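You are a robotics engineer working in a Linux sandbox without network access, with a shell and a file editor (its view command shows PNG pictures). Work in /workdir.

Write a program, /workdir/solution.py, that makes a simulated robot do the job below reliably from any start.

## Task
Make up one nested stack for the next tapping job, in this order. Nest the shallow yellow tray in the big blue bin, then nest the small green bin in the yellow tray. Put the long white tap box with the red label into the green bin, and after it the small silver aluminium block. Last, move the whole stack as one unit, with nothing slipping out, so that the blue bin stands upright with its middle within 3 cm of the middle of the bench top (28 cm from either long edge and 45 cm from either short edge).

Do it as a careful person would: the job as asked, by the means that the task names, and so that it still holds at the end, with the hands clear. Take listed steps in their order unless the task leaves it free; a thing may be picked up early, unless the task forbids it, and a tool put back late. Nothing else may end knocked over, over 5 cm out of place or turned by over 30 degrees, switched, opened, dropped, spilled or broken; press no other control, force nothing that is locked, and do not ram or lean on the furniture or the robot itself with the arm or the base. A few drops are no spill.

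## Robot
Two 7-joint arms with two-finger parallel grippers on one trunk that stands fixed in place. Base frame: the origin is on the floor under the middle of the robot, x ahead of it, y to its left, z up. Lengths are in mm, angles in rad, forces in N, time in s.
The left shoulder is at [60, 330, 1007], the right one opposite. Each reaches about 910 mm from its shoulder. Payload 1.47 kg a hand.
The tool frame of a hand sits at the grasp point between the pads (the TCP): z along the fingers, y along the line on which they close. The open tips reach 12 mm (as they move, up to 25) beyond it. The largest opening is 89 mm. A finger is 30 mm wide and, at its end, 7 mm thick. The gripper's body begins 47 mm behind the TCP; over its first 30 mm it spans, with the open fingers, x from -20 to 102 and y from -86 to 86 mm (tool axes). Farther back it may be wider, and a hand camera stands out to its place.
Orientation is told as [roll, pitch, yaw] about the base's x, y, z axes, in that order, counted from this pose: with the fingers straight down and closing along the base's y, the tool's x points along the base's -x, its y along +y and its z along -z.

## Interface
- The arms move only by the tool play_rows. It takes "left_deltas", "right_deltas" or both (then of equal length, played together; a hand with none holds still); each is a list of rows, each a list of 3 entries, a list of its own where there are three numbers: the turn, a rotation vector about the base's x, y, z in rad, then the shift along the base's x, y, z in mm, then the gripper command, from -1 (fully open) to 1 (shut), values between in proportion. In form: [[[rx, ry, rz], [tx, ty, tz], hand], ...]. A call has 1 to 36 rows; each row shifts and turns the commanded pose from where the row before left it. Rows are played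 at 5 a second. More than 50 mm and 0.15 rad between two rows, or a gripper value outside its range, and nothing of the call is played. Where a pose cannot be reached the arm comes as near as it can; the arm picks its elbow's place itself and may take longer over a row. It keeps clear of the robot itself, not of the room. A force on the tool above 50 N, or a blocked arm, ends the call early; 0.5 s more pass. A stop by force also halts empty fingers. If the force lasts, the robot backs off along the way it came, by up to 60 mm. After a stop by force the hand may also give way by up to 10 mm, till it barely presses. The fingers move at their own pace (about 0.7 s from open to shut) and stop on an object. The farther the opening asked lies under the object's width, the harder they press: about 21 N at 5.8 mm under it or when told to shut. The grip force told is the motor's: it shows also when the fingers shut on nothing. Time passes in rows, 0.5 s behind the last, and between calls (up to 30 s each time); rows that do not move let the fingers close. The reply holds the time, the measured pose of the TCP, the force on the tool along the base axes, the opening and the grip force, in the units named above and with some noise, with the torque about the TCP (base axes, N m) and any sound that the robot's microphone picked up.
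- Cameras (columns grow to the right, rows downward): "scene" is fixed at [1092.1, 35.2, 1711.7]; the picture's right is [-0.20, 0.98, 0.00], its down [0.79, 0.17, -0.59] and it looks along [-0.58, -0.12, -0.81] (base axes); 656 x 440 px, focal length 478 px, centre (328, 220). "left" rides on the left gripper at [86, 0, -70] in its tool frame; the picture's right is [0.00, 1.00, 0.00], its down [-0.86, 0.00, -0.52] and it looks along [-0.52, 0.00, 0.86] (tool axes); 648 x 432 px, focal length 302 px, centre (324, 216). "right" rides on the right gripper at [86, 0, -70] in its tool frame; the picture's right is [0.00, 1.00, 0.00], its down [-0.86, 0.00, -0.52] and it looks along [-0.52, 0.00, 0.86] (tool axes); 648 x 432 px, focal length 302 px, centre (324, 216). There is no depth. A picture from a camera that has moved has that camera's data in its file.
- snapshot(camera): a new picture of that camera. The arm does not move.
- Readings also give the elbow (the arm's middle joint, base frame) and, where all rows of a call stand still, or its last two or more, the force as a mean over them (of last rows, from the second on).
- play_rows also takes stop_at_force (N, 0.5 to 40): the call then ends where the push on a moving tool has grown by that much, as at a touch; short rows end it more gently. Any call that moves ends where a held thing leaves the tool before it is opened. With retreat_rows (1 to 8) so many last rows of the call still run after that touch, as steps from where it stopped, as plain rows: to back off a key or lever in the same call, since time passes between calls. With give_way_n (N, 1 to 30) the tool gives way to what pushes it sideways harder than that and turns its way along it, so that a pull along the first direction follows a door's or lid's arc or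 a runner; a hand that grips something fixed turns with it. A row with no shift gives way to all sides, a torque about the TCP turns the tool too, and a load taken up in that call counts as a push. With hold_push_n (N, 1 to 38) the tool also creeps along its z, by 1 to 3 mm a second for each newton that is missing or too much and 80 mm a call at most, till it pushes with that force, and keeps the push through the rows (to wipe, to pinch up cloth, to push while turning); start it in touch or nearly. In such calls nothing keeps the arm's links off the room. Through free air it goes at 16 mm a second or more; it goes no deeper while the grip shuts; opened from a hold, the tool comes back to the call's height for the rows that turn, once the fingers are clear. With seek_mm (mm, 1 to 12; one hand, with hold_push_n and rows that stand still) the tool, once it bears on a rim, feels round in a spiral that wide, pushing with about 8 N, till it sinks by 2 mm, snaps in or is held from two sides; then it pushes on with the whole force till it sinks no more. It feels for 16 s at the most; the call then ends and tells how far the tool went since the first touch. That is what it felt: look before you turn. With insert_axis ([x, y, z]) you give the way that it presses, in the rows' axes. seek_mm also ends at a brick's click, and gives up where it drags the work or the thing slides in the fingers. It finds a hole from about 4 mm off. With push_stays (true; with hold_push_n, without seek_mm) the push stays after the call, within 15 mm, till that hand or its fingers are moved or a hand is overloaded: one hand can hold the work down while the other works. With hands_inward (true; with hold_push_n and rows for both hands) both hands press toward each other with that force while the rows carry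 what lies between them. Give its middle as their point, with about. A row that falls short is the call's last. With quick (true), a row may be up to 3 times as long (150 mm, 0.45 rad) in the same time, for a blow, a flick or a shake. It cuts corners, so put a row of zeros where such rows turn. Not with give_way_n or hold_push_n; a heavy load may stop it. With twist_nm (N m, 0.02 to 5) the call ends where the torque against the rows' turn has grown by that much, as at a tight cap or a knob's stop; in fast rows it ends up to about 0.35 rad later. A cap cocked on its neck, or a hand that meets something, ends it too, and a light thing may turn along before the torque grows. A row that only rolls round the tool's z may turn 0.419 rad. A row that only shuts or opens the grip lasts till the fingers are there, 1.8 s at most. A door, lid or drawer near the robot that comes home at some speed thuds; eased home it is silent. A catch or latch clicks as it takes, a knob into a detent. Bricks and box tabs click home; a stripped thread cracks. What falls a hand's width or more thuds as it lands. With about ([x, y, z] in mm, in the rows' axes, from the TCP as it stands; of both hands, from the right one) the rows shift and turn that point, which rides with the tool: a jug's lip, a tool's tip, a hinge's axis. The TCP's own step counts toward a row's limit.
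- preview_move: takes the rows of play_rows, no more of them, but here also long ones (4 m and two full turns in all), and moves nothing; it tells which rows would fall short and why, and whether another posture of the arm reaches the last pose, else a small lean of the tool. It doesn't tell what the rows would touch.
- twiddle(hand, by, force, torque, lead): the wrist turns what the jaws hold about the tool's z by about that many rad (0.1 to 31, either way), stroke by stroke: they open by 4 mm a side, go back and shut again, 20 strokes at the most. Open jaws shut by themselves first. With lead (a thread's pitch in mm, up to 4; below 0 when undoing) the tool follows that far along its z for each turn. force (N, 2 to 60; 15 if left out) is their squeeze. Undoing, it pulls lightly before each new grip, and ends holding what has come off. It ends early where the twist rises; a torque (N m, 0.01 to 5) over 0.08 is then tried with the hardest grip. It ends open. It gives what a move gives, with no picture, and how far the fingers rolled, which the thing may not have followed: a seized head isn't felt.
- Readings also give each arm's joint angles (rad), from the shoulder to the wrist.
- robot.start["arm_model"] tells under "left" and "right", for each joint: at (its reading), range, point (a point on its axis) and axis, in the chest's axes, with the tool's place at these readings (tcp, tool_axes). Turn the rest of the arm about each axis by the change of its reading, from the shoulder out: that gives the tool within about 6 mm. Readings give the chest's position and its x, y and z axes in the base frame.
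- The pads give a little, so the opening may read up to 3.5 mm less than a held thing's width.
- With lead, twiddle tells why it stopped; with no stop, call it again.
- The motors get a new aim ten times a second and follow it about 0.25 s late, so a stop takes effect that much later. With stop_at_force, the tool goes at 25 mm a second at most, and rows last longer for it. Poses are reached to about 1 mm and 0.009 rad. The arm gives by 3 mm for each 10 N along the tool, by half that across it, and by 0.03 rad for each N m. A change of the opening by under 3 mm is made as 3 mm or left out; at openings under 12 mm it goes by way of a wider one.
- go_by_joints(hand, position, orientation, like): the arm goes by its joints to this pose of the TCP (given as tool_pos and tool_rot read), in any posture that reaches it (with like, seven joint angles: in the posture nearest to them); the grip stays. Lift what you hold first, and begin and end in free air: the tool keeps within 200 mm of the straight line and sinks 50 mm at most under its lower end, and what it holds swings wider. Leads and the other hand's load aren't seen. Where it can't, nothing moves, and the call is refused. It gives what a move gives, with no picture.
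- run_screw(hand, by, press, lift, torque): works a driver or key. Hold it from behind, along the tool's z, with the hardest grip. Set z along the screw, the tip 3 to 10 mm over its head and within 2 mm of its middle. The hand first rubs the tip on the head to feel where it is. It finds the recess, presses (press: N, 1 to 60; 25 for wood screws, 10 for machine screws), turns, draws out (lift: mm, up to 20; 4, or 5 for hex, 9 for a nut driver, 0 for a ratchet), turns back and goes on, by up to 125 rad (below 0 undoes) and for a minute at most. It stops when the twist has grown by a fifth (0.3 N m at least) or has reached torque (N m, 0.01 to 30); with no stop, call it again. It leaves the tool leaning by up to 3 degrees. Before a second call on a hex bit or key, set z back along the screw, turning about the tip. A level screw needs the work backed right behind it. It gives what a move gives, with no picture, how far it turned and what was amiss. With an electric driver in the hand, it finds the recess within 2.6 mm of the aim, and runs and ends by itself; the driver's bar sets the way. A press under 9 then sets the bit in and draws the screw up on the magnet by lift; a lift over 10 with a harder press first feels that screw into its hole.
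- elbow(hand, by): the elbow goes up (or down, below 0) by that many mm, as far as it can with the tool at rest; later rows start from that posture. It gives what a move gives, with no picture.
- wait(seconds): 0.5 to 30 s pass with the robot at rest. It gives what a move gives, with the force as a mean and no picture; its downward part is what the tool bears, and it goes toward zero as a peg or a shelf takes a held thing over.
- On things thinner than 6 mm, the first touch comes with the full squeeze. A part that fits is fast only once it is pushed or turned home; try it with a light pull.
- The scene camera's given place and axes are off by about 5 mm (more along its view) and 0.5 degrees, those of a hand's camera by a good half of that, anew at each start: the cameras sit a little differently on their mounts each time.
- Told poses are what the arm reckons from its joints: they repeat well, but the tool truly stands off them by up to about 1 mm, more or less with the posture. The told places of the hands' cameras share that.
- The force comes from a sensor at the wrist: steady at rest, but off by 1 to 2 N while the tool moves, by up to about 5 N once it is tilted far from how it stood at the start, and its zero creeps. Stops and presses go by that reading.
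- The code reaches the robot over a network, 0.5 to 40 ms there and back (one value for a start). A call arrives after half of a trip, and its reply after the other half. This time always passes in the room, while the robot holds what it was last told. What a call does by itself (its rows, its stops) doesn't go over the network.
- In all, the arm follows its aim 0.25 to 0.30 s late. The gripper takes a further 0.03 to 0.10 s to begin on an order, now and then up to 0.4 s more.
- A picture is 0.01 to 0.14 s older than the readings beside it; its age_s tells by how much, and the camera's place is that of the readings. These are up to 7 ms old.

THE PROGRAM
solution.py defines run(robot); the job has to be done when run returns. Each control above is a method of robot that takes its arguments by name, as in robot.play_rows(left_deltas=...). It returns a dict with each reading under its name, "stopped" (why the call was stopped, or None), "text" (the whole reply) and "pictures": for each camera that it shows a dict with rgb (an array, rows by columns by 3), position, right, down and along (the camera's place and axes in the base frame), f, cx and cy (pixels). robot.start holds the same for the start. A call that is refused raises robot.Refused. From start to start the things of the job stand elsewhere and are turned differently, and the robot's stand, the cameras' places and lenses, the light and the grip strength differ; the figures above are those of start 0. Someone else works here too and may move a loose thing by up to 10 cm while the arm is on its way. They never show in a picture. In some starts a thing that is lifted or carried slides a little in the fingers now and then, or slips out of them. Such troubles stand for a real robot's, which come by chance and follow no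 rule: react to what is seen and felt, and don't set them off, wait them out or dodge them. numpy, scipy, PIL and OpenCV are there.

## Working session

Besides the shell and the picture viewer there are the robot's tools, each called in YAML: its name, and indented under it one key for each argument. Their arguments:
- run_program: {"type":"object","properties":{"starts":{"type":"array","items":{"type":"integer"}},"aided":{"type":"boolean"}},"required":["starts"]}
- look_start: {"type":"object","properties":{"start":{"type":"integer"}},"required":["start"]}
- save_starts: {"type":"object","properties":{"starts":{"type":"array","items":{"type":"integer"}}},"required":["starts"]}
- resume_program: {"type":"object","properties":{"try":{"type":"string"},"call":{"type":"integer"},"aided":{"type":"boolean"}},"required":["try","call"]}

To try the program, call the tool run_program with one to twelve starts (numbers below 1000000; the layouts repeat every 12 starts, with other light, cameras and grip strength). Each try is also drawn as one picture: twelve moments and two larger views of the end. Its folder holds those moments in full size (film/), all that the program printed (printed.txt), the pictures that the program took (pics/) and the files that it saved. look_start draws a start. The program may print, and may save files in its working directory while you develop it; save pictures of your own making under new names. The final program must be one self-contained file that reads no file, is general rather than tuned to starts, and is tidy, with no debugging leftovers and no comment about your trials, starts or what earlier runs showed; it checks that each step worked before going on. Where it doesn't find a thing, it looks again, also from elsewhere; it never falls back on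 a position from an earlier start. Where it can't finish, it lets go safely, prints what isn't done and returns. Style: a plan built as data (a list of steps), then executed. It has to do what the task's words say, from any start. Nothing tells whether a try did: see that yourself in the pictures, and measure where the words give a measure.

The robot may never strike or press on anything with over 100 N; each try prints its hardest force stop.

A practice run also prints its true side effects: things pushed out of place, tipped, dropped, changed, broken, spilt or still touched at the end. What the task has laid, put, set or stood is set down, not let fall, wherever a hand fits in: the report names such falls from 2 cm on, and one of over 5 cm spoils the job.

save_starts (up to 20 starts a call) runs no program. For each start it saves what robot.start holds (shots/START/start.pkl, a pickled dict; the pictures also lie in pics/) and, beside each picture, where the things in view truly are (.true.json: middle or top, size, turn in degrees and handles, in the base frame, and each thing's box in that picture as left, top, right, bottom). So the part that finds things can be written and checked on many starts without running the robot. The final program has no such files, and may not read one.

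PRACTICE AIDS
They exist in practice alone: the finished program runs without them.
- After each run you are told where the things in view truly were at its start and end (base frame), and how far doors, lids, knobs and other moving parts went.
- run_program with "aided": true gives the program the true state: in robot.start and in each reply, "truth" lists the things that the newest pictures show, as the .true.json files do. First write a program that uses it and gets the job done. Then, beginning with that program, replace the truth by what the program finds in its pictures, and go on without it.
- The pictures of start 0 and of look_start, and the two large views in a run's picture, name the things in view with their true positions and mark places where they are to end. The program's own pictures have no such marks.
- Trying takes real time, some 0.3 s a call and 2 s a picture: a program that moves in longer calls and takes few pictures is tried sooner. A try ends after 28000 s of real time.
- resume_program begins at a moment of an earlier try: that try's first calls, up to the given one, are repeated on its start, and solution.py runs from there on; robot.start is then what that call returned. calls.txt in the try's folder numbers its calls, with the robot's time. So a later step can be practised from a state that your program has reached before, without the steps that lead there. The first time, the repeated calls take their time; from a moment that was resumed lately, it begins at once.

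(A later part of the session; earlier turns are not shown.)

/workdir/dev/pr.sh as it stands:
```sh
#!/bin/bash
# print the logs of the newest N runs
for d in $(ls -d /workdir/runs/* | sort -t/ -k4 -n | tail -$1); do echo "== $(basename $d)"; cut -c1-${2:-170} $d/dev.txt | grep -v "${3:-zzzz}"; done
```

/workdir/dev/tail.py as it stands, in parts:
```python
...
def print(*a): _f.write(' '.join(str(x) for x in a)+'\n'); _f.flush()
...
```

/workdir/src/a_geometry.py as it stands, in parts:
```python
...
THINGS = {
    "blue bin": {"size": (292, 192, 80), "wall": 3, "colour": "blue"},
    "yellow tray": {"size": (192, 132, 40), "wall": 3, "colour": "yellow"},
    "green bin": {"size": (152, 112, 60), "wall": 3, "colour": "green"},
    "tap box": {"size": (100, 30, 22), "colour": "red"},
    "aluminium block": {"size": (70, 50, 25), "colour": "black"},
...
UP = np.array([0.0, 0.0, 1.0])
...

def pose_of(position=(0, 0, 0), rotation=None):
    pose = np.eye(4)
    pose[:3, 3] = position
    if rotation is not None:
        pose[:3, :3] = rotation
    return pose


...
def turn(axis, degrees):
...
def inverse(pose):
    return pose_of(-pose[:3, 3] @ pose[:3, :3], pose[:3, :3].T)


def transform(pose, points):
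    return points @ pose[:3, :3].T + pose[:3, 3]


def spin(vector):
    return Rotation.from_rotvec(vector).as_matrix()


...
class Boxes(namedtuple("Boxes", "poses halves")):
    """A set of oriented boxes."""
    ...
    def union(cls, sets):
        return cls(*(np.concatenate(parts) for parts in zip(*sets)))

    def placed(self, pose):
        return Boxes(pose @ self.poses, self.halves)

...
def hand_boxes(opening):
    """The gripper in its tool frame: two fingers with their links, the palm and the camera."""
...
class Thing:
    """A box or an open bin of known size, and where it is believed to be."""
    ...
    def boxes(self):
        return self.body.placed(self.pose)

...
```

run_program:
  starts: [8,9,10,11,12,13,14,15,16,17]
  aided: true

```text
start 8: the program ran to its end; ended at 173 s after 121 calls; force stops 0; side effects: none; picture: runs/008_start8/film.png
truly, at the start (base frame, mm): nut tray middle [650.0, -262.0, 796.0], turned -74.0 degrees; parts bin middle [522.0, 121.0, 816.0], turned 90.0 degrees; pass bin middle [370.0, -202.0, 806.0], turned -106.0 degrees; yellow nut tray top [650.0, -262.0, 780.0], turned -74.0 degrees; tap box middle [300.0, 114.0, 787.0], turned -157.0 degrees; aluminium test block middle [746.0, 212.0, 788.0], turned 137.0 degrees; first spare bench top top [540.0, -160.0, 776.0], turned 90.0 degrees; tape measure middle [330.0, -540.0, 809.0], turned 0.0 degrees
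truly, at the end (base frame, mm): nut tray middle [540.0, -150.0, 799.0], turned -90.0 degrees; parts bin middle [539.0, -160.0, 816.0], turned 90.0 degrees; pass bin middle [540.0, -149.0, 812.0], turned -90.0 degrees; yellow nut tray top [540.0, -150.0, 783.0], turned -90.0 degrees; tap box middle [578.0, -150.0, 796.0], turned -90.0 degrees; aluminium test block middle [525.0, -150.0, 797.0], turned 90.0 degrees; first spare bench top top [540.0, -160.0, 776.0], turned 90.0 degrees; tape measure middle [330.0, -540.0, 809.0], turned 0.0 degrees
truly, parts that move: first spare bench right drawer slides from 0 (shut) to 380 (open) mm: 0 at the start, 0 to 0 on the way, 0 at the end

start 9: the program ran to its end; ended at 180 s after 118 calls; force stops 0; side effects: none; picture: runs/008_start9/film.png
truly, at the start (base frame, mm): nut tray middle [600.0, -160.0, 796.0], turned 90.0 degrees; parts bin middle [565.0, 214.0, 816.0], turned 90.0 degrees; pass bin middle [387.0, -150.0, 806.0], turned -50.0 degrees; yellow nut tray top [600.0, -160.0, 780.0], turned 90.0 degrees; tap box middle [305.0, 134.0, 787.0], turned -47.0 degrees; aluminium test block middle [708.0, -49.0, 788.0], turned -86.0 degrees; first spare bench top top [490.0, -110.0, 776.0], turned 90.0 degrees
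truly, at the end (base frame, mm): nut tray middle [490.0, -99.0, 799.0], turned 90.0 degrees; parts bin middle [490.0, -110.0, 816.0], turned 90.0 degrees; pass bin middle [490.0, -99.0, 812.0], turned -90.0 degrees; yellow nut tray top [490.0, -99.0, 783.0], turned 90.0 degrees; tap box middle [452.0, -99.0, 796.0], turned -90.0 degrees; aluminium test block middle [504.0, -99.0, 797.0], turned -90.0 degrees; first spare bench top top [490.0, -110.0, 776.0], turned 90.0 degrees; tape measure middle [280.0, -490.0, 809.0], turned 0.0 degrees
truly, parts that move: first spare bench left drawer slides from 0 (shut) to 380 (open) mm: 0 at the start, 0 to 0 on the way, 0 at the end; first spare bench right drawer slides from 0 (shut) to 380 (open) mm: 0 at the start, 0 to 0 on the way, 0 at the end

start 10: the program ran to its end; ended at 178 s after 124 calls; force stops 0; side effects: none; picture: runs/008_start10/film.png
truly, at the start (base frame, mm): nut tray middle [766.0, -237.0, 796.0], turned -52.0 degrees; parts bin middle [582.0, 122.0, 816.0], turned 90.0 degrees; pass bin middle [478.0, -199.0, 806.0], turned 78.0 degrees; yellow nut tray top [766.0, -237.0, 780.0], turned -52.0 degrees; tap box middle [367.0, 239.0, 787.0], turned -34.0 degrees; aluminium test block middle [803.0, 244.0, 788.0], turned 54.0 degrees; first spare bench top top [590.0, -160.0, 776.0], turned 90.0 degrees
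truly, at the end (base frame, mm): nut tray middle [590.0, -149.0, 799.0], turned 90.0 degrees; parts bin middle [590.0, -159.0, 816.0], turned 90.0 degrees; pass bin middle [590.0, -149.0, 812.0], turned 90.0 degrees; yellow nut tray top [590.0, -149.0, 783.0], turned 90.0 degrees; tap box middle [552.0, -149.0, 796.0], turned -90.0 degrees; aluminium test block middle [606.0, -148.0, 797.0], turned 90.0 degrees; first spare bench top top [590.0, -160.0, 776.0], turned 90.0 degrees; tape measure middle [380.0, -540.0, 809.0], turned 0.0 degrees
truly, parts that move: first spare bench left drawer slides from 0 (shut) to 380 (open) mm: 0 at the start, 0 to 0 on the way, 0 at the end; first spare bench right drawer slides from 0 (shut) to 380 (open) mm: 0 at the start, 0 to 0 on the way, 0 at the end

start 11: the program ran to its end; ended at 187 s after 119 calls; force stops 0; side effects: none; picture: runs/008_start11/film.png
truly, at the start (base frame, mm): nut tray middle [747.0, -160.0, 796.0], turned -50.0 degrees; parts bin middle [418.0, 294.0, 816.0], turned 90.0 degrees; pass bin middle [439.0, -100.0, 806.0], turned -153.0 degrees; yellow nut tray top [747.0, -160.0, 780.0], turned -50.0 degrees; tap box middle [327.0, 96.0, 787.0], turned -88.0 degrees; aluminium test block middle [651.0, 8.0, 788.0], turned -93.0 degrees; first spare bench top top [590.0, -60.0, 776.0], turned 90.0 degrees; tape measure middle [380.0, -440.0, 809.0], turned 0.0 degrees
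truly, at the end (base frame, mm): nut tray middle [590.0, -49.0, 799.0], turned 90.0 degrees; parts bin middle [591.0, -60.0, 816.0], turned 90.0 degrees; pass bin middle [589.0, -49.0, 812.0], turned -90.0 degrees; yellow nut tray top [590.0, -49.0, 783.0], turned 90.0 degrees; tap box middle [551.0, -49.0, 796.0], turned -90.0 degrees; aluminium test block middle [603.0, -49.0, 797.0], turned -90.0 degrees; first spare bench top top [590.0, -60.0, 776.0], turned 90.0 degrees; tape measure middle [380.0, -440.0, 809.0], turned 0.0 degrees
truly, parts that move: first spare bench left drawer slides from 0 (shut) to 380 (open) mm: 0 at the start, 0 to 0 on the way, 0 at the end; first spare bench right drawer slides from 0 (shut) to 380 (open) mm: 0 at the start, 0 to 0 on the way, 0 at the end

start 12: the program ran to its end; ended at 184 s after 120 calls; force stops 0; side effects: none; picture: runs/008_start12/film.png
truly, at the start (base frame, mm): nut tray middle [673.0, -171.0, 796.0], turned 73.0 degrees; parts bin middle [444.0, 248.0, 816.0], turned 90.0 degrees; pass bin middle [400.0, -140.0, 806.0], turned 90.0 degrees; yellow nut tray top [673.0, -171.0, 780.0], turned 73.0 degrees; tap box middle [262.0, -84.0, 787.0], turned 133.0 degrees; aluminium test block middle [676.0, -4.0, 788.0], turned 132.0 degrees; first spare bench top top [490.0, -110.0, 776.0], turned 90.0 degrees; tape measure middle [280.0, -490.0, 809.0], turned 0.0 degrees
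truly, at the end (base frame, mm): nut tray middle [489.0, -99.0, 799.0], turned 90.0 degrees; parts bin middle [489.0, -110.0, 816.0], turned 90.0 degrees; pass bin middle [489.0, -99.0, 812.0], turned 90.0 degrees; yellow nut tray top [489.0, -99.0, 783.0], turned 90.0 degrees; tap box middle [526.0, -98.0, 796.0], turned -90.0 degrees; aluminium test block middle [473.0, -99.0, 797.0], turned 90.0 degrees; first spare bench top top [490.0, -110.0, 776.0], turned 90.0 degrees; tape measure middle [280.0, -490.0, 809.0], turned 0.0 degrees
truly, parts that move: first spare bench left drawer slides from 0 (shut) to 380 (open) mm: 0 at the start, 0 to 0 on the way, 0 at the end; first spare bench right drawer slides from 0 (shut) to 380 (open) mm: 0 at the start, 0 to 0 on the way, 0 at the end

start 13: the program ran to its end; ended at 197 s after 129 calls; force stops 0; side effects: none; picture: runs/008_start13/film.png
truly, at the start (base frame, mm): nut tray middle [658.0, -247.0, 796.0], turned 70.0 degrees; parts bin middle [490.0, 138.0, 816.0], turned 90.0 degrees; pass bin middle [456.0, -141.0, 806.0], turned 0.0 degrees; yellow nut tray top [658.0, -247.0, 780.0], turned 70.0 degrees; tap box middle [343.0, 33.0, 787.0], turned -118.0 degrees; aluminium test block middle [690.0, 193.0, 788.0], turned 176.0 degrees; first spare bench top top [540.0, -160.0, 776.0], turned 90.0 degrees; tape measure middle [330.0, -540.0, 809.0], turned 0.0 degrees
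truly, at the end (base frame, mm): nut tray middle [543.0, -151.0, 799.0], turned 90.0 degrees; parts bin middle [541.0, -161.0, 816.0], turned 90.0 degrees; pass bin middle [544.0, -152.0, 812.0], turned 90.0 degrees; yellow nut tray top [543.0, -151.0, 783.0], turned 90.0 degrees; tap box middle [582.0, -152.0, 796.0], turned -90.0 degrees; aluminium test block middle [528.0, -152.0, 797.0], turned 90.0 degrees; first spare bench top top [540.0, -160.0, 776.0], turned 90.0 degrees; tape measure middle [330.0, -540.0, 809.0], turned 0.0 degrees
truly, parts that move: first spare bench right drawer slides from 0 (shut) to 380 (open) mm: 0 at the start, 0 to 0 on the way, 0 at the end

start 14: the program ran to its end; ended at 182 s after 121 calls; force stops 0; side effects: none; picture: runs/008_start14/film.png
truly, at the start (base frame, mm): nut tray middle [600.0, -210.0, 796.0], turned 90.0 degrees; parts bin middle [447.0, 189.0, 816.0], turned 90.0 degrees; pass bin middle [315.0, -162.0, 806.0], turned -23.0 degrees; yellow nut tray top [600.0, -210.0, 780.0], turned 90.0 degrees; tap box middle [284.0, -19.0, 787.0], turned -5.0 degrees; aluminium test block middle [646.0, 40.0, 788.0], turned 54.0 degrees; first spare bench top top [490.0, -160.0, 776.0], turned 90.0 degrees
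truly, at the end (base frame, mm): nut tray middle [491.0, -149.0, 799.0], turned 90.0 degrees; parts bin middle [490.0, -159.0, 816.0], turned 90.0 degrees; pass bin middle [491.0, -150.0, 812.0], turned 90.0 degrees; yellow nut tray top [491.0, -149.0, 783.0], turned 90.0 degrees; tap box middle [528.0, -150.0, 796.0], turned 90.0 degrees; aluminium test block middle [475.0, -150.0, 797.0], turned 90.0 degrees; first spare bench top top [490.0, -160.0, 776.0], turned 90.0 degrees; tape measure middle [280.0, -540.0, 809.0], turned 0.0 degrees
truly, parts that move: first spare bench left drawer slides from 0 (shut) to 380 (open) mm: 0 at the start, 0 to 0 on the way, 0 at the end; first spare bench right drawer slides from 0 (shut) to 380 (open) mm: 0 at the start, 0 to 0 on the way, 0 at the end; first spare bench right door latch turns from 0 (shut) to 90 (open) degrees: 0 at the start, 0 to 0 on the way, 0 at the end

start 15: the program ran to its end; ended at 219 s after 135 calls; force stops 0; side effects: none; picture: runs/008_start15/film.png
truly, at the start (base frame, mm): nut tray middle [742.0, -245.0, 796.0], turned -120.0 degrees; parts bin middle [655.0, 159.0, 816.0], turned 90.0 degrees; pass bin middle [459.0, -151.0, 806.0], turned 175.0 degrees; yellow nut tray top [742.0, -245.0, 780.0], turned -120.0 degrees; tap box middle [363.0, 56.0, 787.0], turned 73.0 degrees; aluminium test block middle [793.0, -39.0, 788.0], turned 26.0 degrees; first spare bench top top [590.0, -160.0, 776.0], turned 90.0 degrees; tape measure middle [380.0, -540.0, 809.0], turned 0.0 degrees
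truly, at the end (base frame, mm): nut tray middle [590.0, -150.0, 799.0], turned -90.0 degrees; parts bin middle [589.0, -160.0, 816.0], turned 90.0 degrees; pass bin middle [591.0, -150.0, 812.0], turned -90.0 degrees; yellow nut tray top [590.0, -150.0, 783.0], turned -90.0 degrees; tap box middle [553.0, -151.0, 796.0], turned 90.0 degrees; aluminium test block middle [606.0, -151.0, 797.0], turned 90.0 degrees; first spare bench top top [590.0, -160.0, 776.0], turned 90.0 degrees; tape measure middle [380.0, -540.0, 809.0], turned 0.0 degrees
truly, parts that move: first spare bench right drawer slides from 0 (shut) to 380 (open) mm: 0 at the start, 0 to 0 on the way, 0 at the end; first spare bench right door latch turns from 0 (shut) to 90 (open) degrees: 0 at the start, 0 to 0 on the way, 0 at the end

start 16: the program ran to its end; ended at 185 s after 119 calls; force stops 0; side effects: none; picture: runs/008_start16/film.png
truly, at the start (base frame, mm): nut tray middle [720.0, -230.0, 796.0], turned -113.0 degrees; parts bin middle [408.0, 202.0, 816.0], turned 90.0 degrees; pass bin middle [469.0, -191.0, 806.0], turned -85.0 degrees; yellow nut tray top [720.0, -230.0, 780.0], turned -113.0 degrees; tap box middle [470.0, -21.0, 787.0], turned -7.0 degrees; aluminium test block middle [674.0, 9.0, 788.0], turned 49.0 degrees; first spare bench top top [590.0, -160.0, 776.0], turned 90.0 degrees
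truly, at the end (base frame, mm): nut tray middle [591.0, -149.0, 799.0], turned -90.0 degrees; parts bin middle [590.0, -160.0, 816.0], turned 90.0 degrees; pass bin middle [592.0, -149.0, 812.0], turned -90.0 degrees; yellow nut tray top [591.0, -149.0, 783.0], turned -90.0 degrees; tap box middle [629.0, -148.0, 796.0], turned 90.0 degrees; aluminium test block middle [576.0, -149.0, 797.0], turned 90.0 degrees; first spare bench top top [590.0, -160.0, 776.0], turned 90.0 degrees; tape measure middle [380.0, -540.0, 809.0], turned 0.0 degrees

start 17: the program ran to its end; ended at 226 s after 148 calls; force stops 0; side effects: none; picture: runs/008_start17/film.png
truly, at the start (base frame, mm): nut tray middle [650.0, -160.0, 796.0], turned 90.0 degrees; parts bin middle [610.0, 246.0, 816.0], turned 90.0 degrees; pass bin middle [407.0, -125.0, 806.0], turned -27.0 degrees; yellow nut tray top [650.0, -160.0, 780.0], turned 90.0 degrees; tap box middle [448.0, 274.0, 787.0], turned 37.0 degrees; aluminium test block middle [785.0, 37.0, 788.0], turned -169.0 degrees; first spare bench top top [540.0, -110.0, 776.0], turned 90.0 degrees
truly, at the end (base frame, mm): nut tray middle [541.0, -88.0, 799.0], turned 90.0 degrees; parts bin middle [541.0, -108.0, 816.0], turned 90.0 degrees; pass bin middle [542.0, -89.0, 812.0], turned 90.0 degrees; yellow nut tray top [541.0, -88.0, 783.0], turned 90.0 degrees; tap box middle [580.0, -90.0, 796.0], turned 90.0 degrees; aluminium test block middle [527.0, -89.0, 797.0], turned 90.0 degrees; first spare bench top top [540.0, -110.0, 776.0], turned 90.0 degrees; tape measure middle [330.0, -490.0, 809.0], turned 0.0 degrees
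truly, parts that move: first spare bench right drawer slides from 0 (shut) to 380 (open) mm: 0 at the start, 0 to 0 on the way, 0 at the end; first spare bench left drawer slides from 0 (shut) to 380 (open) mm: 0 at the start, 0 to 0 on the way, 0 at the end; first spare bench right door latch turns from 0 (shut) to 90 (open) degrees: 0 at the start, 0 to 0 on the way, 0 at the end
```

```bash
cd /workdir && dev/pr.sh 10 200 '^carry\|^cpu\|hold.*\[[ -]*[01]\.[0-9]* *-\?[01]\.[0-9]* *-\?[01]\.[0-9 ]*\] 0\.'
```

```text
== 008_start10
   moved aluminium block [803. 244. 788.] -> [751. 230. 788.] 8 t 113.9
put aluminium block in green bin: the aluminium block has moved
   moved aluminium block [751. 230. 788.] -> [742. 228. 788.] 0 t 117.2
The stack is made up and stands in the middle of the bench.
== 008_start11
The stack is made up and stands in the middle of the bench.
== 008_start12
The stack is made up and stands in the middle of the bench.
== 008_start13
   moved yellow tray [ 658. -247.  796.] -> [ 649. -190.  796.] 1 t 24.3
put yellow tray in blue bin: the yellow tray has moved
The stack is made up and stands in the middle of the bench.
== 008_start14
The stack is made up and stands in the middle of the bench.
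== 008_start15
The stack is made up and stands in the middle of the bench.
== 008_start16
The stack is made up and stands in the middle of the bench.
== 008_start17
   moved yellow tray [ 650. -160.  796.] -> [ 648. -221.  796.] 0 t 24.0
put yellow tray in blue bin: the yellow tray has moved
   moved yellow tray [ 648. -221.  796.] -> [ 647. -248.  796.] 0 t 27.7
The stack is made up and stands in the middle of the bench.
== 008_start8
The stack is made up and stands in the middle of the bench.
== 008_start9
The stack is made up and stands in the middle of the bench.
```

```bash
cd /workdir && cat > dev/data.py <<'EOF'
import pickle, glob, numpy as np, cv2
def runs(pat='00[678]_*'): return sorted(glob.glob('/workdir/runs/'+pat), key=lambda d:int(d.split('start')[-1]))
def load(d): return pickle.load(open(d+'/log.pkl','rb'))
def mont(ims, cols, out='/workdir/dev/a.png', scale=1):
    ims=[cv2.resize(i,None,fx=scale,fy=scale,interpolation=cv2.INTER_AREA if scale<1 else cv2.INTER_CUBIC) if scale!=1 else i for i in ims]
    ims=[np.dstack([i]*3) if i.ndim==2 else i for i in ims]
    while len(ims)%cols: ims.append(np.zeros_like(ims[0]))
    cv2.imwrite(out,np.vstack([np.hstack(ims[i:i+cols]) for i in range(0,len(ims),cols)])[...,::-1])
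EOF
python3 - <<'EOF'
import sys; sys.path.insert(0,'dev')
from data import *
R=runs(); ims=[]
for k in (3,7,8,11):
    L=load(R[k]); ims+=[l['pic']['rgb'] for l in L[:4]]
mont(ims,4,scale=0.75)
EOF
```

```text
(no output)
```

View /workdir/dev/a.png

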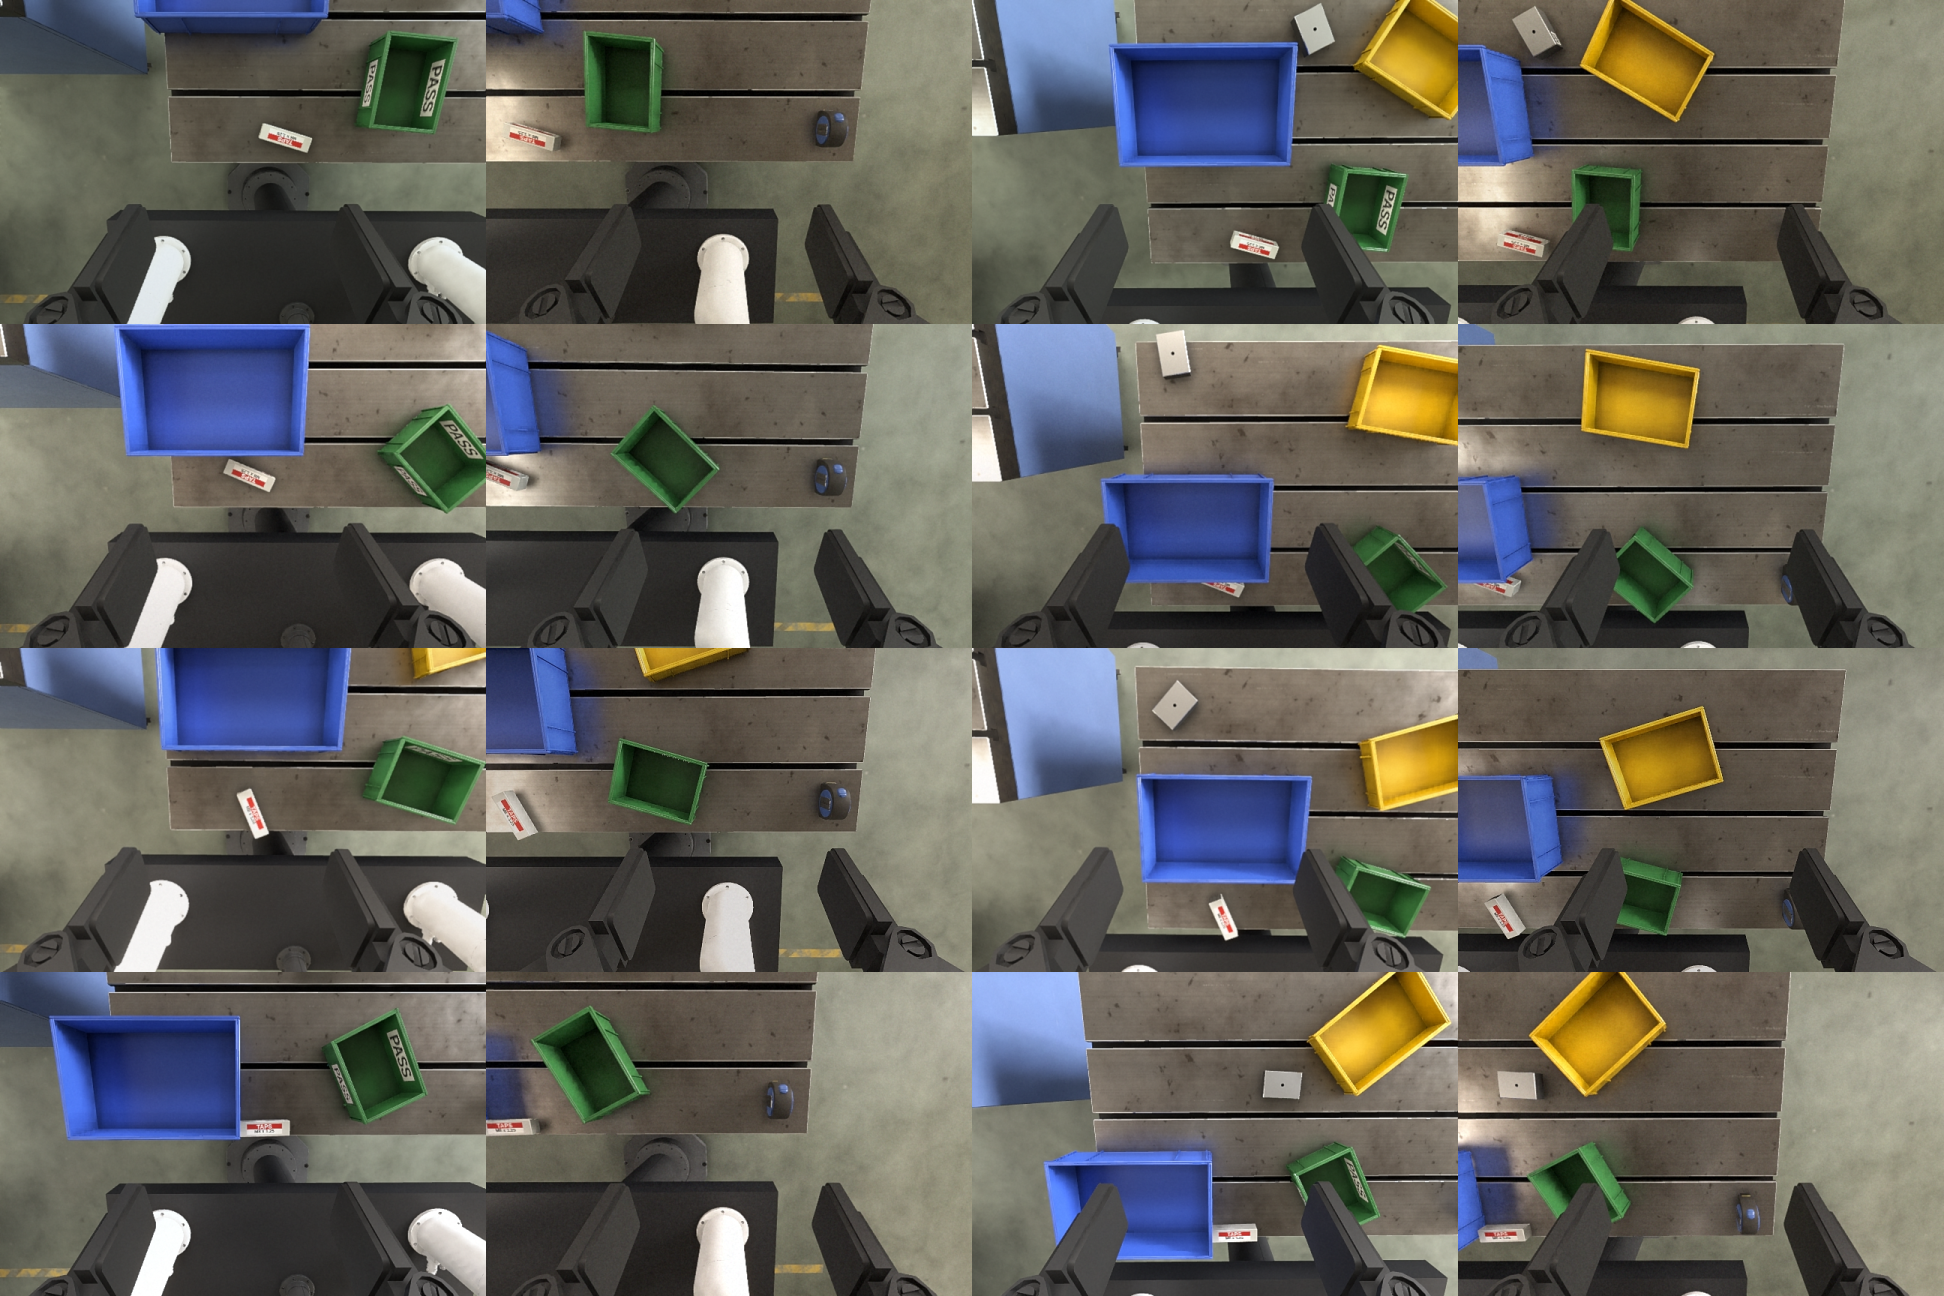

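```bash
cd /workdir && python3 - <<'EOF'
import sys; sys.path.insert(0,'dev')
from data import *
R=runs(); ims=[]
for k in (7,8):
    L=load(R[k]); l=L[3]; p=l['pic']; T=l['tool']
    im=(255*(p['rgb']/255.)**0.6).astype('u1')
    k=5; crop=cv2.resize(im[255:432,420:600],None,fx=k,fy=k,interpolation=cv2.INTER_CUBIC)
    def pr(P):
        X=T[:3,:3]@np.array(P)+T[:3,3]-p['position']; z=X@p['along']
        return (int((p['cx']+p['f']*(X@p['right'])/z-420)*k),int((p['cy']+p['f']*(X@p['down'])/z-255)*k))
    for P in [(15,44.45,12),(-15,44.45,12),(15,50.5,12),(15,50.5,0),(15,57,0),(15,57,-28),(-15,44.45,-25),(15,44.45,-25)]:
        cv2.circle(crop,pr(P),4,(255,0,0),-1); cv2.putText(crop,str(P),pr(P),0,0.5,(255,255,0))
    ims.append(crop); print(l['width'])
mont(ims,2)
EOF
```

```text
88.8
88.7
```

View /workdir/dev/a.png

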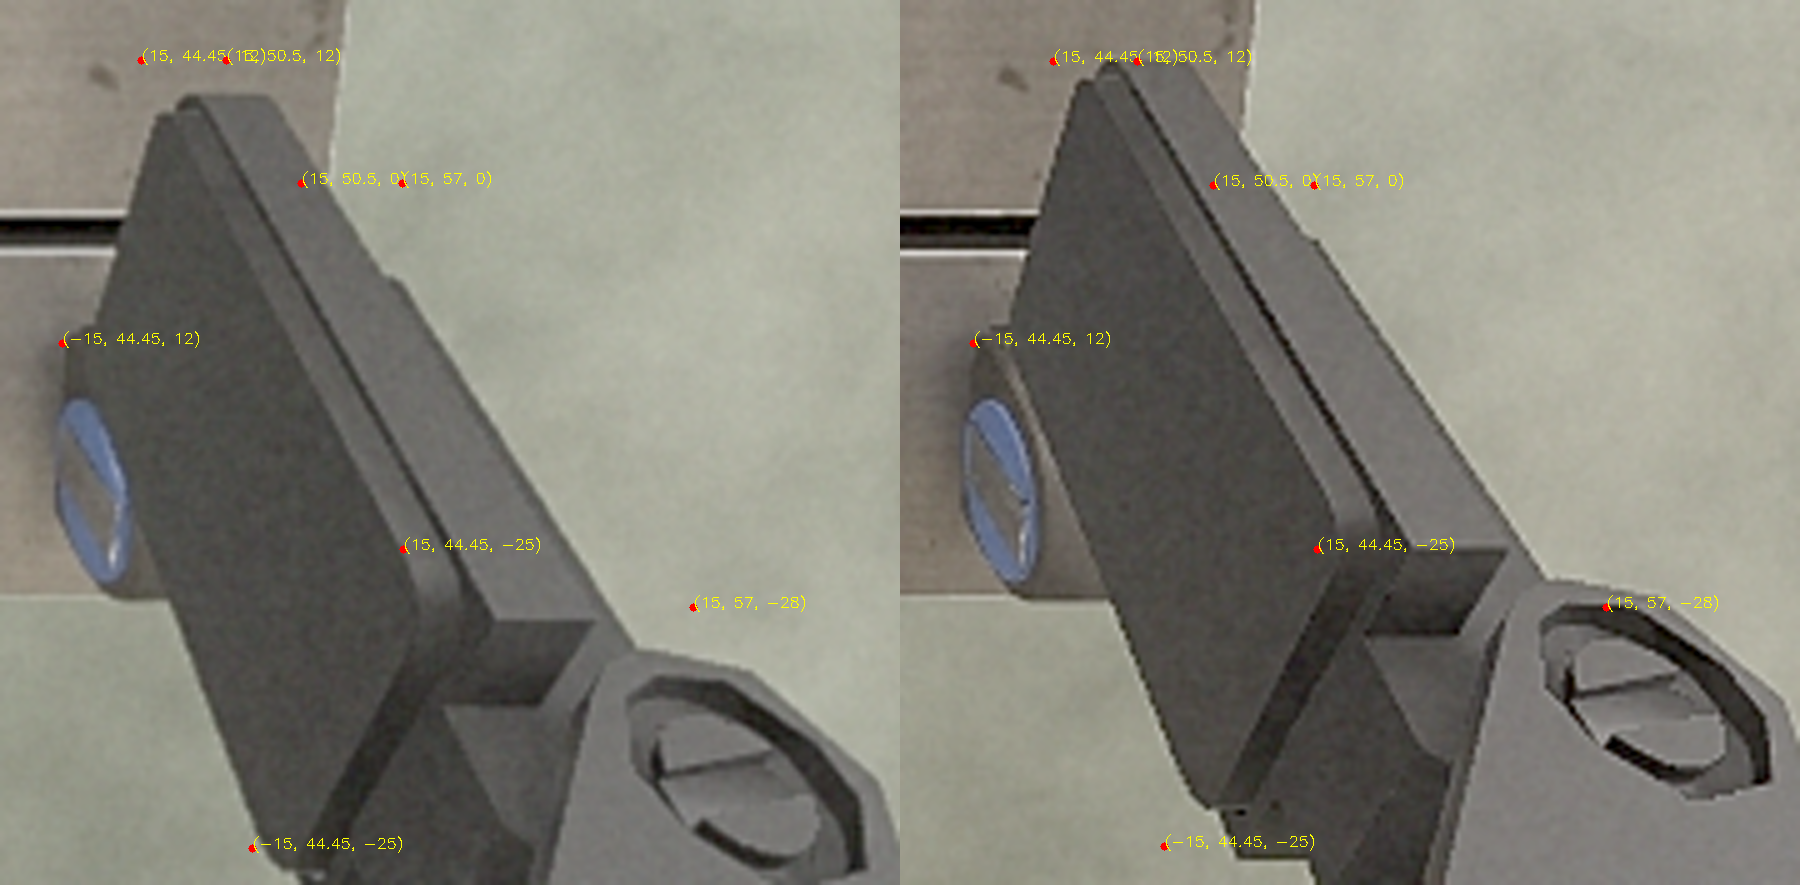

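```bash
cd /workdir && cat > src/c_vision.py <<'EOF'
# ---------------------------------------------------------------- fitting outlines to pictures

# Per colour: the channels that are high, those that are low, and the range in which their gap counts.
COLOURS = {
    "blue": ((2,), (0, 1), (0.26, 0.44)),
    "yellow": ((0, 1), (2,), (0.25, 0.50)),
    "green": ((1,), (0, 2), (0.12, 0.30)),
    "red": ((0,), (1, 2), (0.33, 0.50)),
}
LIP = 4.5           # a bin's rim stands out by this much from its walls

Fit = namedtuple("Fit", "pose support seen spread")


class Outline(namedtuple("Outline", "points faces_a faces_b colour")):
    """Points along a thing's edges, with the normals of the two faces that meet at each.

    With a colour, the outline is the border of that colour; without, any contrast counts.
    """

    @classmethod
    def along(cls, edges, colour=None):
        """From (start, end, normal, normal, number of points) of each edge."""
        parts = [(np.linspace(start, end, 2 * count + 1)[1::2], np.tile(a, (count, 1)), np.tile(b, (count, 1)))
                 for start, end, a, b, count in edges]
        points, a, b = (np.concatenate(part).astype(float) for part in zip(*parts))
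        return cls(points, a / np.linalg.norm(a, axis=1)[:, None], b / np.linalg.norm(b, axis=1)[:, None], colour)

    @classmethod
    def of(cls, thing):
        axes, edges = np.eye(3), []
        for i, j, si, sj in ((i, j, si, sj) for i, j in ((0, 2), (1, 2), (0, 1)) for si in (-1, 1) for sj in (-1, 1)):
            a, b, run = si * axes[i], sj * axes[j], axes[3 - i - j] * thing.half
            middle = (a + b) * thing.half
            if thing.wall and j != 2:
                continue
            if thing.wall:
                middle = middle + (LIP * a - UP if sj > 0 else 0.5 * a)
                a = a - UP * LIP / (2 * thing.half[2])
            edges.append((middle - 0.92 * run, middle + 0.92 * run, a, b, 20 if thing.wall else 4 + int(run.sum() / 5)))
        return cls.along(edges, thing.colour if thing.wall else None)

    def thinned(self, every):
        return Outline(self.points[::every], self.faces_a[::every], self.faces_b[::every], self.colour)


class View:
    """One picture of a hand's camera."""

    def __init__(self, picture, arm):
        self.rgb = picture["rgb"].astype(np.float32)
        self.focal, self.centre = picture["f"], np.array([picture["cx"], picture["cy"]]) - 0.5
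        axes = Rotation.from_matrix(np.column_stack([picture[axis] for axis in ("right", "down", "along")]))
        self.told = pose_of(picture["position"], axes.as_matrix())
        self.arm, self.tool, self.opening = arm, arm.pose, arm.width
        self.camera = self.told @ arm.camera_error
        self.size = np.array(self.rgb.shape[1::-1])
        self.nearest = np.full(self.rgb.shape[:2], 1e5, np.float32)
        self.images = {}

    def image(self, colour):
        """How much each pixel is of this colour (0 to 1); for no colour, the picture's logarithm."""
        if colour not in self.images:
            rgb = cv2.GaussianBlur(self.rgb, (0, 0), 0.6)
            if colour is None:
                self.images[colour] = np.log(rgb + 20)
            else:
                high, low, (none, full) = COLOURS[colour]
                gap = (rgb[..., high].min(axis=2) - rgb[..., low].max(axis=2)) / (rgb.max(axis=2) + 25)
                self.images[colour] = np.clip((gap - none) / (full - none), 0, 1)
        return self.images[colour]

    def hide_behind(self, boxes):
        """Note for each pixel how far away the nearest of these boxes is."""
        grid = np.stack(np.meshgrid(*(np.arange(1.5, size, 4) for size in self.size)), axis=-1)
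        rays = np.dstack([(grid - self.centre) / self.focal, np.ones(grid.shape[:2])])
        nearest = np.full(grid.shape[:2], 1e5)
        for pose, half in zip(*boxes):
            local = inverse(pose) @ self.camera
            slowness = 1 / (local[:3, :3] @ rays.reshape(-1, 3).T + 1e-9)
            middle, width = -local[:3, 3:] * slowness, half[:, None] * np.abs(slowness)
            enter, leave = (middle - width).max(axis=0), (middle + width).min(axis=0)
            nearest = np.minimum(nearest, np.where((enter > 5) & (enter < leave), enter, 1e5).reshape(nearest.shape))
        nearest = cv2.erode(nearest.astype(np.float32), np.ones((3, 3), np.uint8))
        self.nearest = cv2.resize(nearest, tuple(self.size.tolist()), interpolation=cv2.INTER_NEAREST)

    def sample(self, image, pixels, how=cv2.INTER_LINEAR):
        return cv2.remap(image, np.ascontiguousarray(pixels, np.float32), None, how, borderMode=cv2.BORDER_REPLICATE)

    def pixels(self, local):
        """Pixels of points given in the camera's frame, and whether nothing known hides them."""
        depth = np.maximum(local[..., 2], 1.0)
        pixels = self.centre + self.focal * local[..., :2] / depth[..., None]
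        inside = np.all((pixels > 3) & (pixels < self.size - 4), axis=-1) & (depth > 20)
        return pixels, inside & (self.sample(self.nearest, pixels, cv2.INTER_NEAREST) > depth - 14)

    def trace(self, outline, poses):
        """The outline at each pose: pixels, outward normals in the picture, pixels per mm, visibility."""
        local = (inverse(self.camera) @ poses).astype(np.float32)
        points, a, b, tangents = (part.astype(np.float32) @ local[:, :3, :3].swapaxes(1, 2) for part in
                                  (*outline[:3], np.cross(outline.faces_a, outline.faces_b)))
        points += local[:, None, :3, 3]
        a_seen, b_seen = ((faces * points).sum(axis=2) < 0 for faces in (a, b))
        pixels, clear = self.pixels(points)
        normals = np.cross(points, tangents)[..., :2] * np.where(a_seen, 1, -1).astype(np.float32)[..., None]
        normals /= np.linalg.norm(normals, axis=2, keepdims=True) + 1e-6
        visible = clear & ((a_seen != b_seen) if outline.colour else (a_seen | b_seen))
        return pixels, normals, self.focal / np.maximum(points[..., 2], 1.0), visible

    def contrast(self, colour, inner, outer):
        """How clearly (up to 1) an outline runs between these pixels."""
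        step = self.sample(self.image(colour), inner) - self.sample(self.image(colour), outer)
        if colour:
            return step
        tint = step - step.mean(axis=-1, keepdims=True)
        return np.tanh(np.linalg.norm(step + 2 * tint, axis=-1) / 0.45)


def rough_scores(outline, views, poses, slack):
    """How well each pose explains the pictures, give or take so many mm."""
    scores = []
    for first in range(0, len(poses), 4000):
        total, count = 0.0, 0.15 * len(outline.points)
        for view in views:
            pixels, normals, scale, visible = view.trace(outline, poses[first:first + 4000])
            aside = normals * np.maximum(slack * scale, 1.5)[..., None]
            total = total + (visible * view.contrast(outline.colour, pixels - aside, pixels + aside)).sum(axis=1)
            count = count + visible.sum(axis=1)
        scores.append(total / count)
    return np.concatenate(scores)


def edge_planes(outline, view, pose, reach):
    """Seek the edge within reach (mm) of each visible point of the outline.

    Gives the points, the planes through the camera in which their edges lie, each edge's
    strength, and the size of a pixel there.
    """
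    pixels, normals, scale, visible = (part[0] for part in view.trace(outline, pose[None]))
    pixels, normals, scale = pixels[visible], normals[visible], scale[visible]
    if not len(pixels):
        return np.zeros((0, 3)), np.zeros((0, 4)), np.zeros(0), np.zeros(0)
    limit = np.maximum(reach * scale, 2.0)[:, None]
    offsets = np.linspace(-1, 1, 2 * int(2 * limit.max()) + 1) * limit
    across = pixels[:, None] + offsets[..., None] * normals[:, None]
    response = view.contrast(outline.colour, across - normals[:, None], across + normals[:, None])
    sharpness = response if outline.colour else np.arctanh(np.minimum(response, 0.999999))
    peaks = np.zeros(response.shape, bool)
    peaks[:, 1:-1] = (sharpness[:, 1:-1] >= sharpness[:, :-2]) & (sharpness[:, 1:-1] > sharpness[:, 2:])
    best = np.argmax(peaks * response * (1 - 0.5 * (offsets / limit) ** 2), axis=1).clip(1, offsets.shape[1] - 2)
    rows = np.arange(len(best))
    before, peak, after = (sharpness[rows, best + k] for k in (-1, 0, 1))
    nudge = np.clip(0.5 * (before - after) / np.minimum(before - 2 * peak + after, -1e-6), -0.5, 0.5)
    found = pixels + (offsets[rows, best] + nudge * (offsets[:, 1] - offsets[:, 0]))[:, None] * normals
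    planes = np.column_stack([normals, -((found - view.centre) * normals).sum(axis=1) / view.focal])
    planes = planes / np.linalg.norm(planes, axis=1)[:, None] @ view.camera[:3, :3].T
    return (outline.points[visible], np.column_stack([planes, -planes @ view.camera[:3, 3]]),
            (peaks * response)[rows, best].clip(0), 1 / scale)


def refine(outline, views, pose, freedom, pivot=None, reaches=(7, 4, 2.5, 2)):
    """Pull the pose onto the edges in the pictures.

    Freedom is how far it may be expected to shift along (mm) and turn about (degrees) the axes of
    the pivot, by default the base's axes at the thing's middle.
    """
    pivot = pose_of(pose[:3, 3]) if pivot is None else pivot
    stiffness = np.diag(1 / (np.array(freedom) * np.repeat((1, np.pi / 180), 3)) ** 2)
    start, change = inverse(pivot) @ pose, np.zeros(6)
    for reach in reaches:
        points, planes, strength, pixel = (np.concatenate(part) for part in
                                           zip(*(edge_planes(outline, view, pose, reach) for view in views)))
        planes, noise = planes @ pivot, 0.6 + 0.9 * pixel
        for _ in range(4):
            local = transform(inverse(pivot) @ pose, points)
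            misses = (planes[:, :3] * local).sum(axis=1) + planes[:, 3]
            slopes = np.column_stack([planes[:, :3], np.cross(local - change[:3], planes[:, :3])])
            weights = 0.25 * strength / noise ** 2 / (1 + (misses / (0.4 * reach * noise)) ** 2) ** 2
            information = slopes.T @ (weights[:, None] * slopes) + stiffness
            change -= np.linalg.solve(information, slopes.T @ (weights * misses) + stiffness @ change)
            pose = pivot @ pose_of(change[:3], spin(change[3:])) @ start
    agree = np.minimum(strength / 0.4, 1) * (np.abs(misses) < 1.3 * noise)
    return Fit(pose, agree.sum() / (len(agree) + 4), len(agree), np.sqrt(np.diag(np.linalg.inv(information)))[:3].max())


EOF
cat src/a_geometry.py src/b_arm.py src/c_vision.py > dev/vis.py
cat > dev/vdata.py <<'EOF'
import sys; sys.path.insert(0,'/workdir/dev')
from data import *
from vis import *
TRUE={'blue bin':'parts bin','yellow tray':'nut tray','green bin':'pass bin','tap box':'tap box','aluminium block':'aluminium test block'}
class FakeArm:
    def __init__(s,side): s.side=side; s.camera_error=np.eye(4); s.held=None
def mkview(l,arm):
    arm.pose=l['tool']; arm.width=l['width']; return View(l['pic'],arm)
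def tpose(t): return pose_of(t['centre'])@turn('z',t['yaw'])
def mkthings(l):
    T={n:Thing(n,**d) for n,d in THINGS.items()}
    for n,t in T.items():
        if TRUE[n] in l['truth']: t.pose=tpose(l['truth'][TRUE[n]])
    return T
def draw(view,outline,pose,im=None,col=(255,0,255),k=1):
    if im is None: im=cv2.resize(view.rgb.astype('u1'),None,fx=k,fy=k,interpolation=cv2.INTER_CUBIC)
    px,n,sc,vis=(p[0] for p in view.trace(outline,pose[None]))
    for p,q in zip(px[vis],n[vis]):
        p=(p+0.5)*k-0.5; cv2.circle(im,tuple(np.round(p*16).astype(int).tolist()),20,col,-1,shift=4)
    return im
EOF
cat > dev/calib_truth.py <<'EOF'
# true camera errors from bins at their true poses; residuals by edge kind
from vdata import *
import vis
res={}; out={}
for d in runs():
    L=load(d)
    for side in ('left','right'):
        arm=FakeArm(side); items=[]
        for l in L:
            if l['side']!=side or l['held']: continue
            v=mkview(l,arm); T=mkthings(l)
            for n in ('blue bin','yellow tray','green bin'):
                if TRUE[n] in l['now']: items.append((v,T,n))
        cache={}
        E=np.eye(4); x=np.zeros(6)
        for reach in (9,6,4,2.5,2):
            rows=[]
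            for k,(v,T,n) in enumerate(items):
                v.camera=v.told@E
                if k not in cache:
                    occ=[t.boxes() for t in T.values() if t.name!=n and t.pose is not None]+[hand_boxes(v.opening).placed(v.tool)]
                    occ=Boxes.union(occ); v.hide_behind(Boxes(occ.poses,occ.halves+3)); cache[k]=v.nearest
                v.nearest=cache[k]
                p,pl,st,px=edge_planes(Outline.of(T[n]),v,T[n].pose,reach)
                if len(p): rows.append((transform(inverse(v.told)@T[n].pose,p),(pl@v.camera)[:,:3],st*np.where(p[:,2]>0,1,0.02),px,p[:,2]>0,np.full(len(p),list(TRUE).index(n))))
            X,G,st,px,top,idx=(np.concatenate(a) for a in zip(*rows)); noise=0.6+0.9*px
            for it in range(5):
                Y=transform(inverse(E),X); m=(G*Y).sum(1)
                J=-np.column_stack([G,np.cross(Y,G)]); w=st/noise**2/(1+(m/(0.4*reach*noise))**2)**2*0.1
                S=np.diag(1/np.array([3,3,3,.007,.007,.007])**2)
                x-=np.linalg.solve(J.T@(w[:,None]*J)+S,J.T@(w*m)+S@x); E=pose_of(x[:3],spin(x[3:]))
        out[(d,side)]=E
        for i in range(3):
            for t in (0,1):
                res.setdefault((i,t),[]).append(np.column_stack([m,px])[(idx==i)&(top==t)&(st>(0.4 if t else 0.008))])
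        print(d[-8:],side[0],x[:3].round(1),np.degrees(x[3:]).round(2),'mad %.2f'%np.median(np.abs(m[top&(st>.4)])),end=' | ' if side=='left' else '\n')
pickle.dump(out,open('/workdir/dev/camerr.pkl','wb'))
for k,v in res.items():
    v=np.concatenate(v); print(k,len(v),[(np.round(np.percentile(v[s,0],[25,50,75]),2)) for s in (v[:,1]<0.8,v[:,1]>=0.8) if s.any()])
A=np.array([np.r_[E[:3,3],np.degrees(Rotation.from_matrix(E[:3,:3]).as_rotvec())] for E in out.values()]); print(A.mean(0).round(2),A.std(0).round(2))
EOF
cd dev && time python3 calib_truth.py | tail -16
```

```text
8_start9 l [-1.7 -0.   0.3] [ 0.13 -0.02  0.25] mad 0.43 | 8_start9 r [-1.4 -1.4  2. ] [-0.02 -0.01  0.06] mad 0.41
_start10 l [ 2.  -3.9 -5.4] [0.11 0.05 0.06] mad 0.37 | _start10 r [ 2.2 -1.7 -3.9] [ 0.    0.13 -0.06] mad 0.36
_start11 l [-0.3 -2.   2. ] [0.16 0.19 0.14] mad 0.39 | _start11 r [ 1.1 -3.3  2.2] [0.12 0.21 0.  ] mad 0.54
_start12 l [-2.9 -1.8 -6.9] [-0.09  0.07  0.  ] mad 0.40 | _start12 r [-2.3  0.   0.8] [-0.16 -0.09  0.2 ] mad 0.43
_start13 l [-2.  -0.2  3.8] [ 0.08  0.09 -0.09] mad 0.48 | _start13 r [-0.1 -1.  -1.5] [-0.06  0.    0.06] mad 0.41
_start14 l [ 0.   2.3 -3.9] [-0.09  0.09  0.21] mad 0.51 | _start14 r [ 3.6  0.  -1.9] [ 0.05  0.07 -0.19] mad 0.52
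_start15 l [0.1 0.7 4.6] [-0.01 -0.14  0.05] mad 0.53 | _start15 r [ 1.5 -2.1  4.2] [ 0.16  0.3  -0.01] mad 0.30
_start16 l [ 0.2 -0.5  0.6] [-0.07  0.08  0.04] mad 0.46 | _start16 r [ 0.1  1.2 -0.2] [-0.1  -0.16 -0.13] mad 0.47
_start17 l [ 1.8 -0.1  1.2] [ 0.05 -0.01 -0.01] mad 0.44 | _start17 r [ 0.4  1.7 -4.3] [-0.08 -0.21 -0.02] mad 0.45
(0, 0) 1586 [array([0.36, 0.91, 1.25]), array([-0.02,  0.62,  1.18])]
(0, 1) 8142 [array([-0.25,  0.1 ,  0.52]), array([-0.2 ,  0.35,  0.94])]
(1, 0) 1349 [array([-0.68, -0.01,  0.47]), array([-0.3 ,  0.43,  1.05])]
(1, 1) 8785 [array([-0.2 ,  0.24,  0.69]), array([-0.77, -0.19,  0.47])]
(2, 0) 2398 [array([-0.57,  0.02,  0.48]), array([-0.43,  0.58,  1.39])]
(2, 1) 11654 [array([-0.43, -0.04,  0.35]), array([-0.19,  0.24,  0.77])]
[ 0.1  -0.41 -0.07  0.01  0.   -0.03] [1.73 1.5  3.27 0.1  0.15 0.13]
real	0m29.186s
user	0m28.517s
sys	0m0.975s
```

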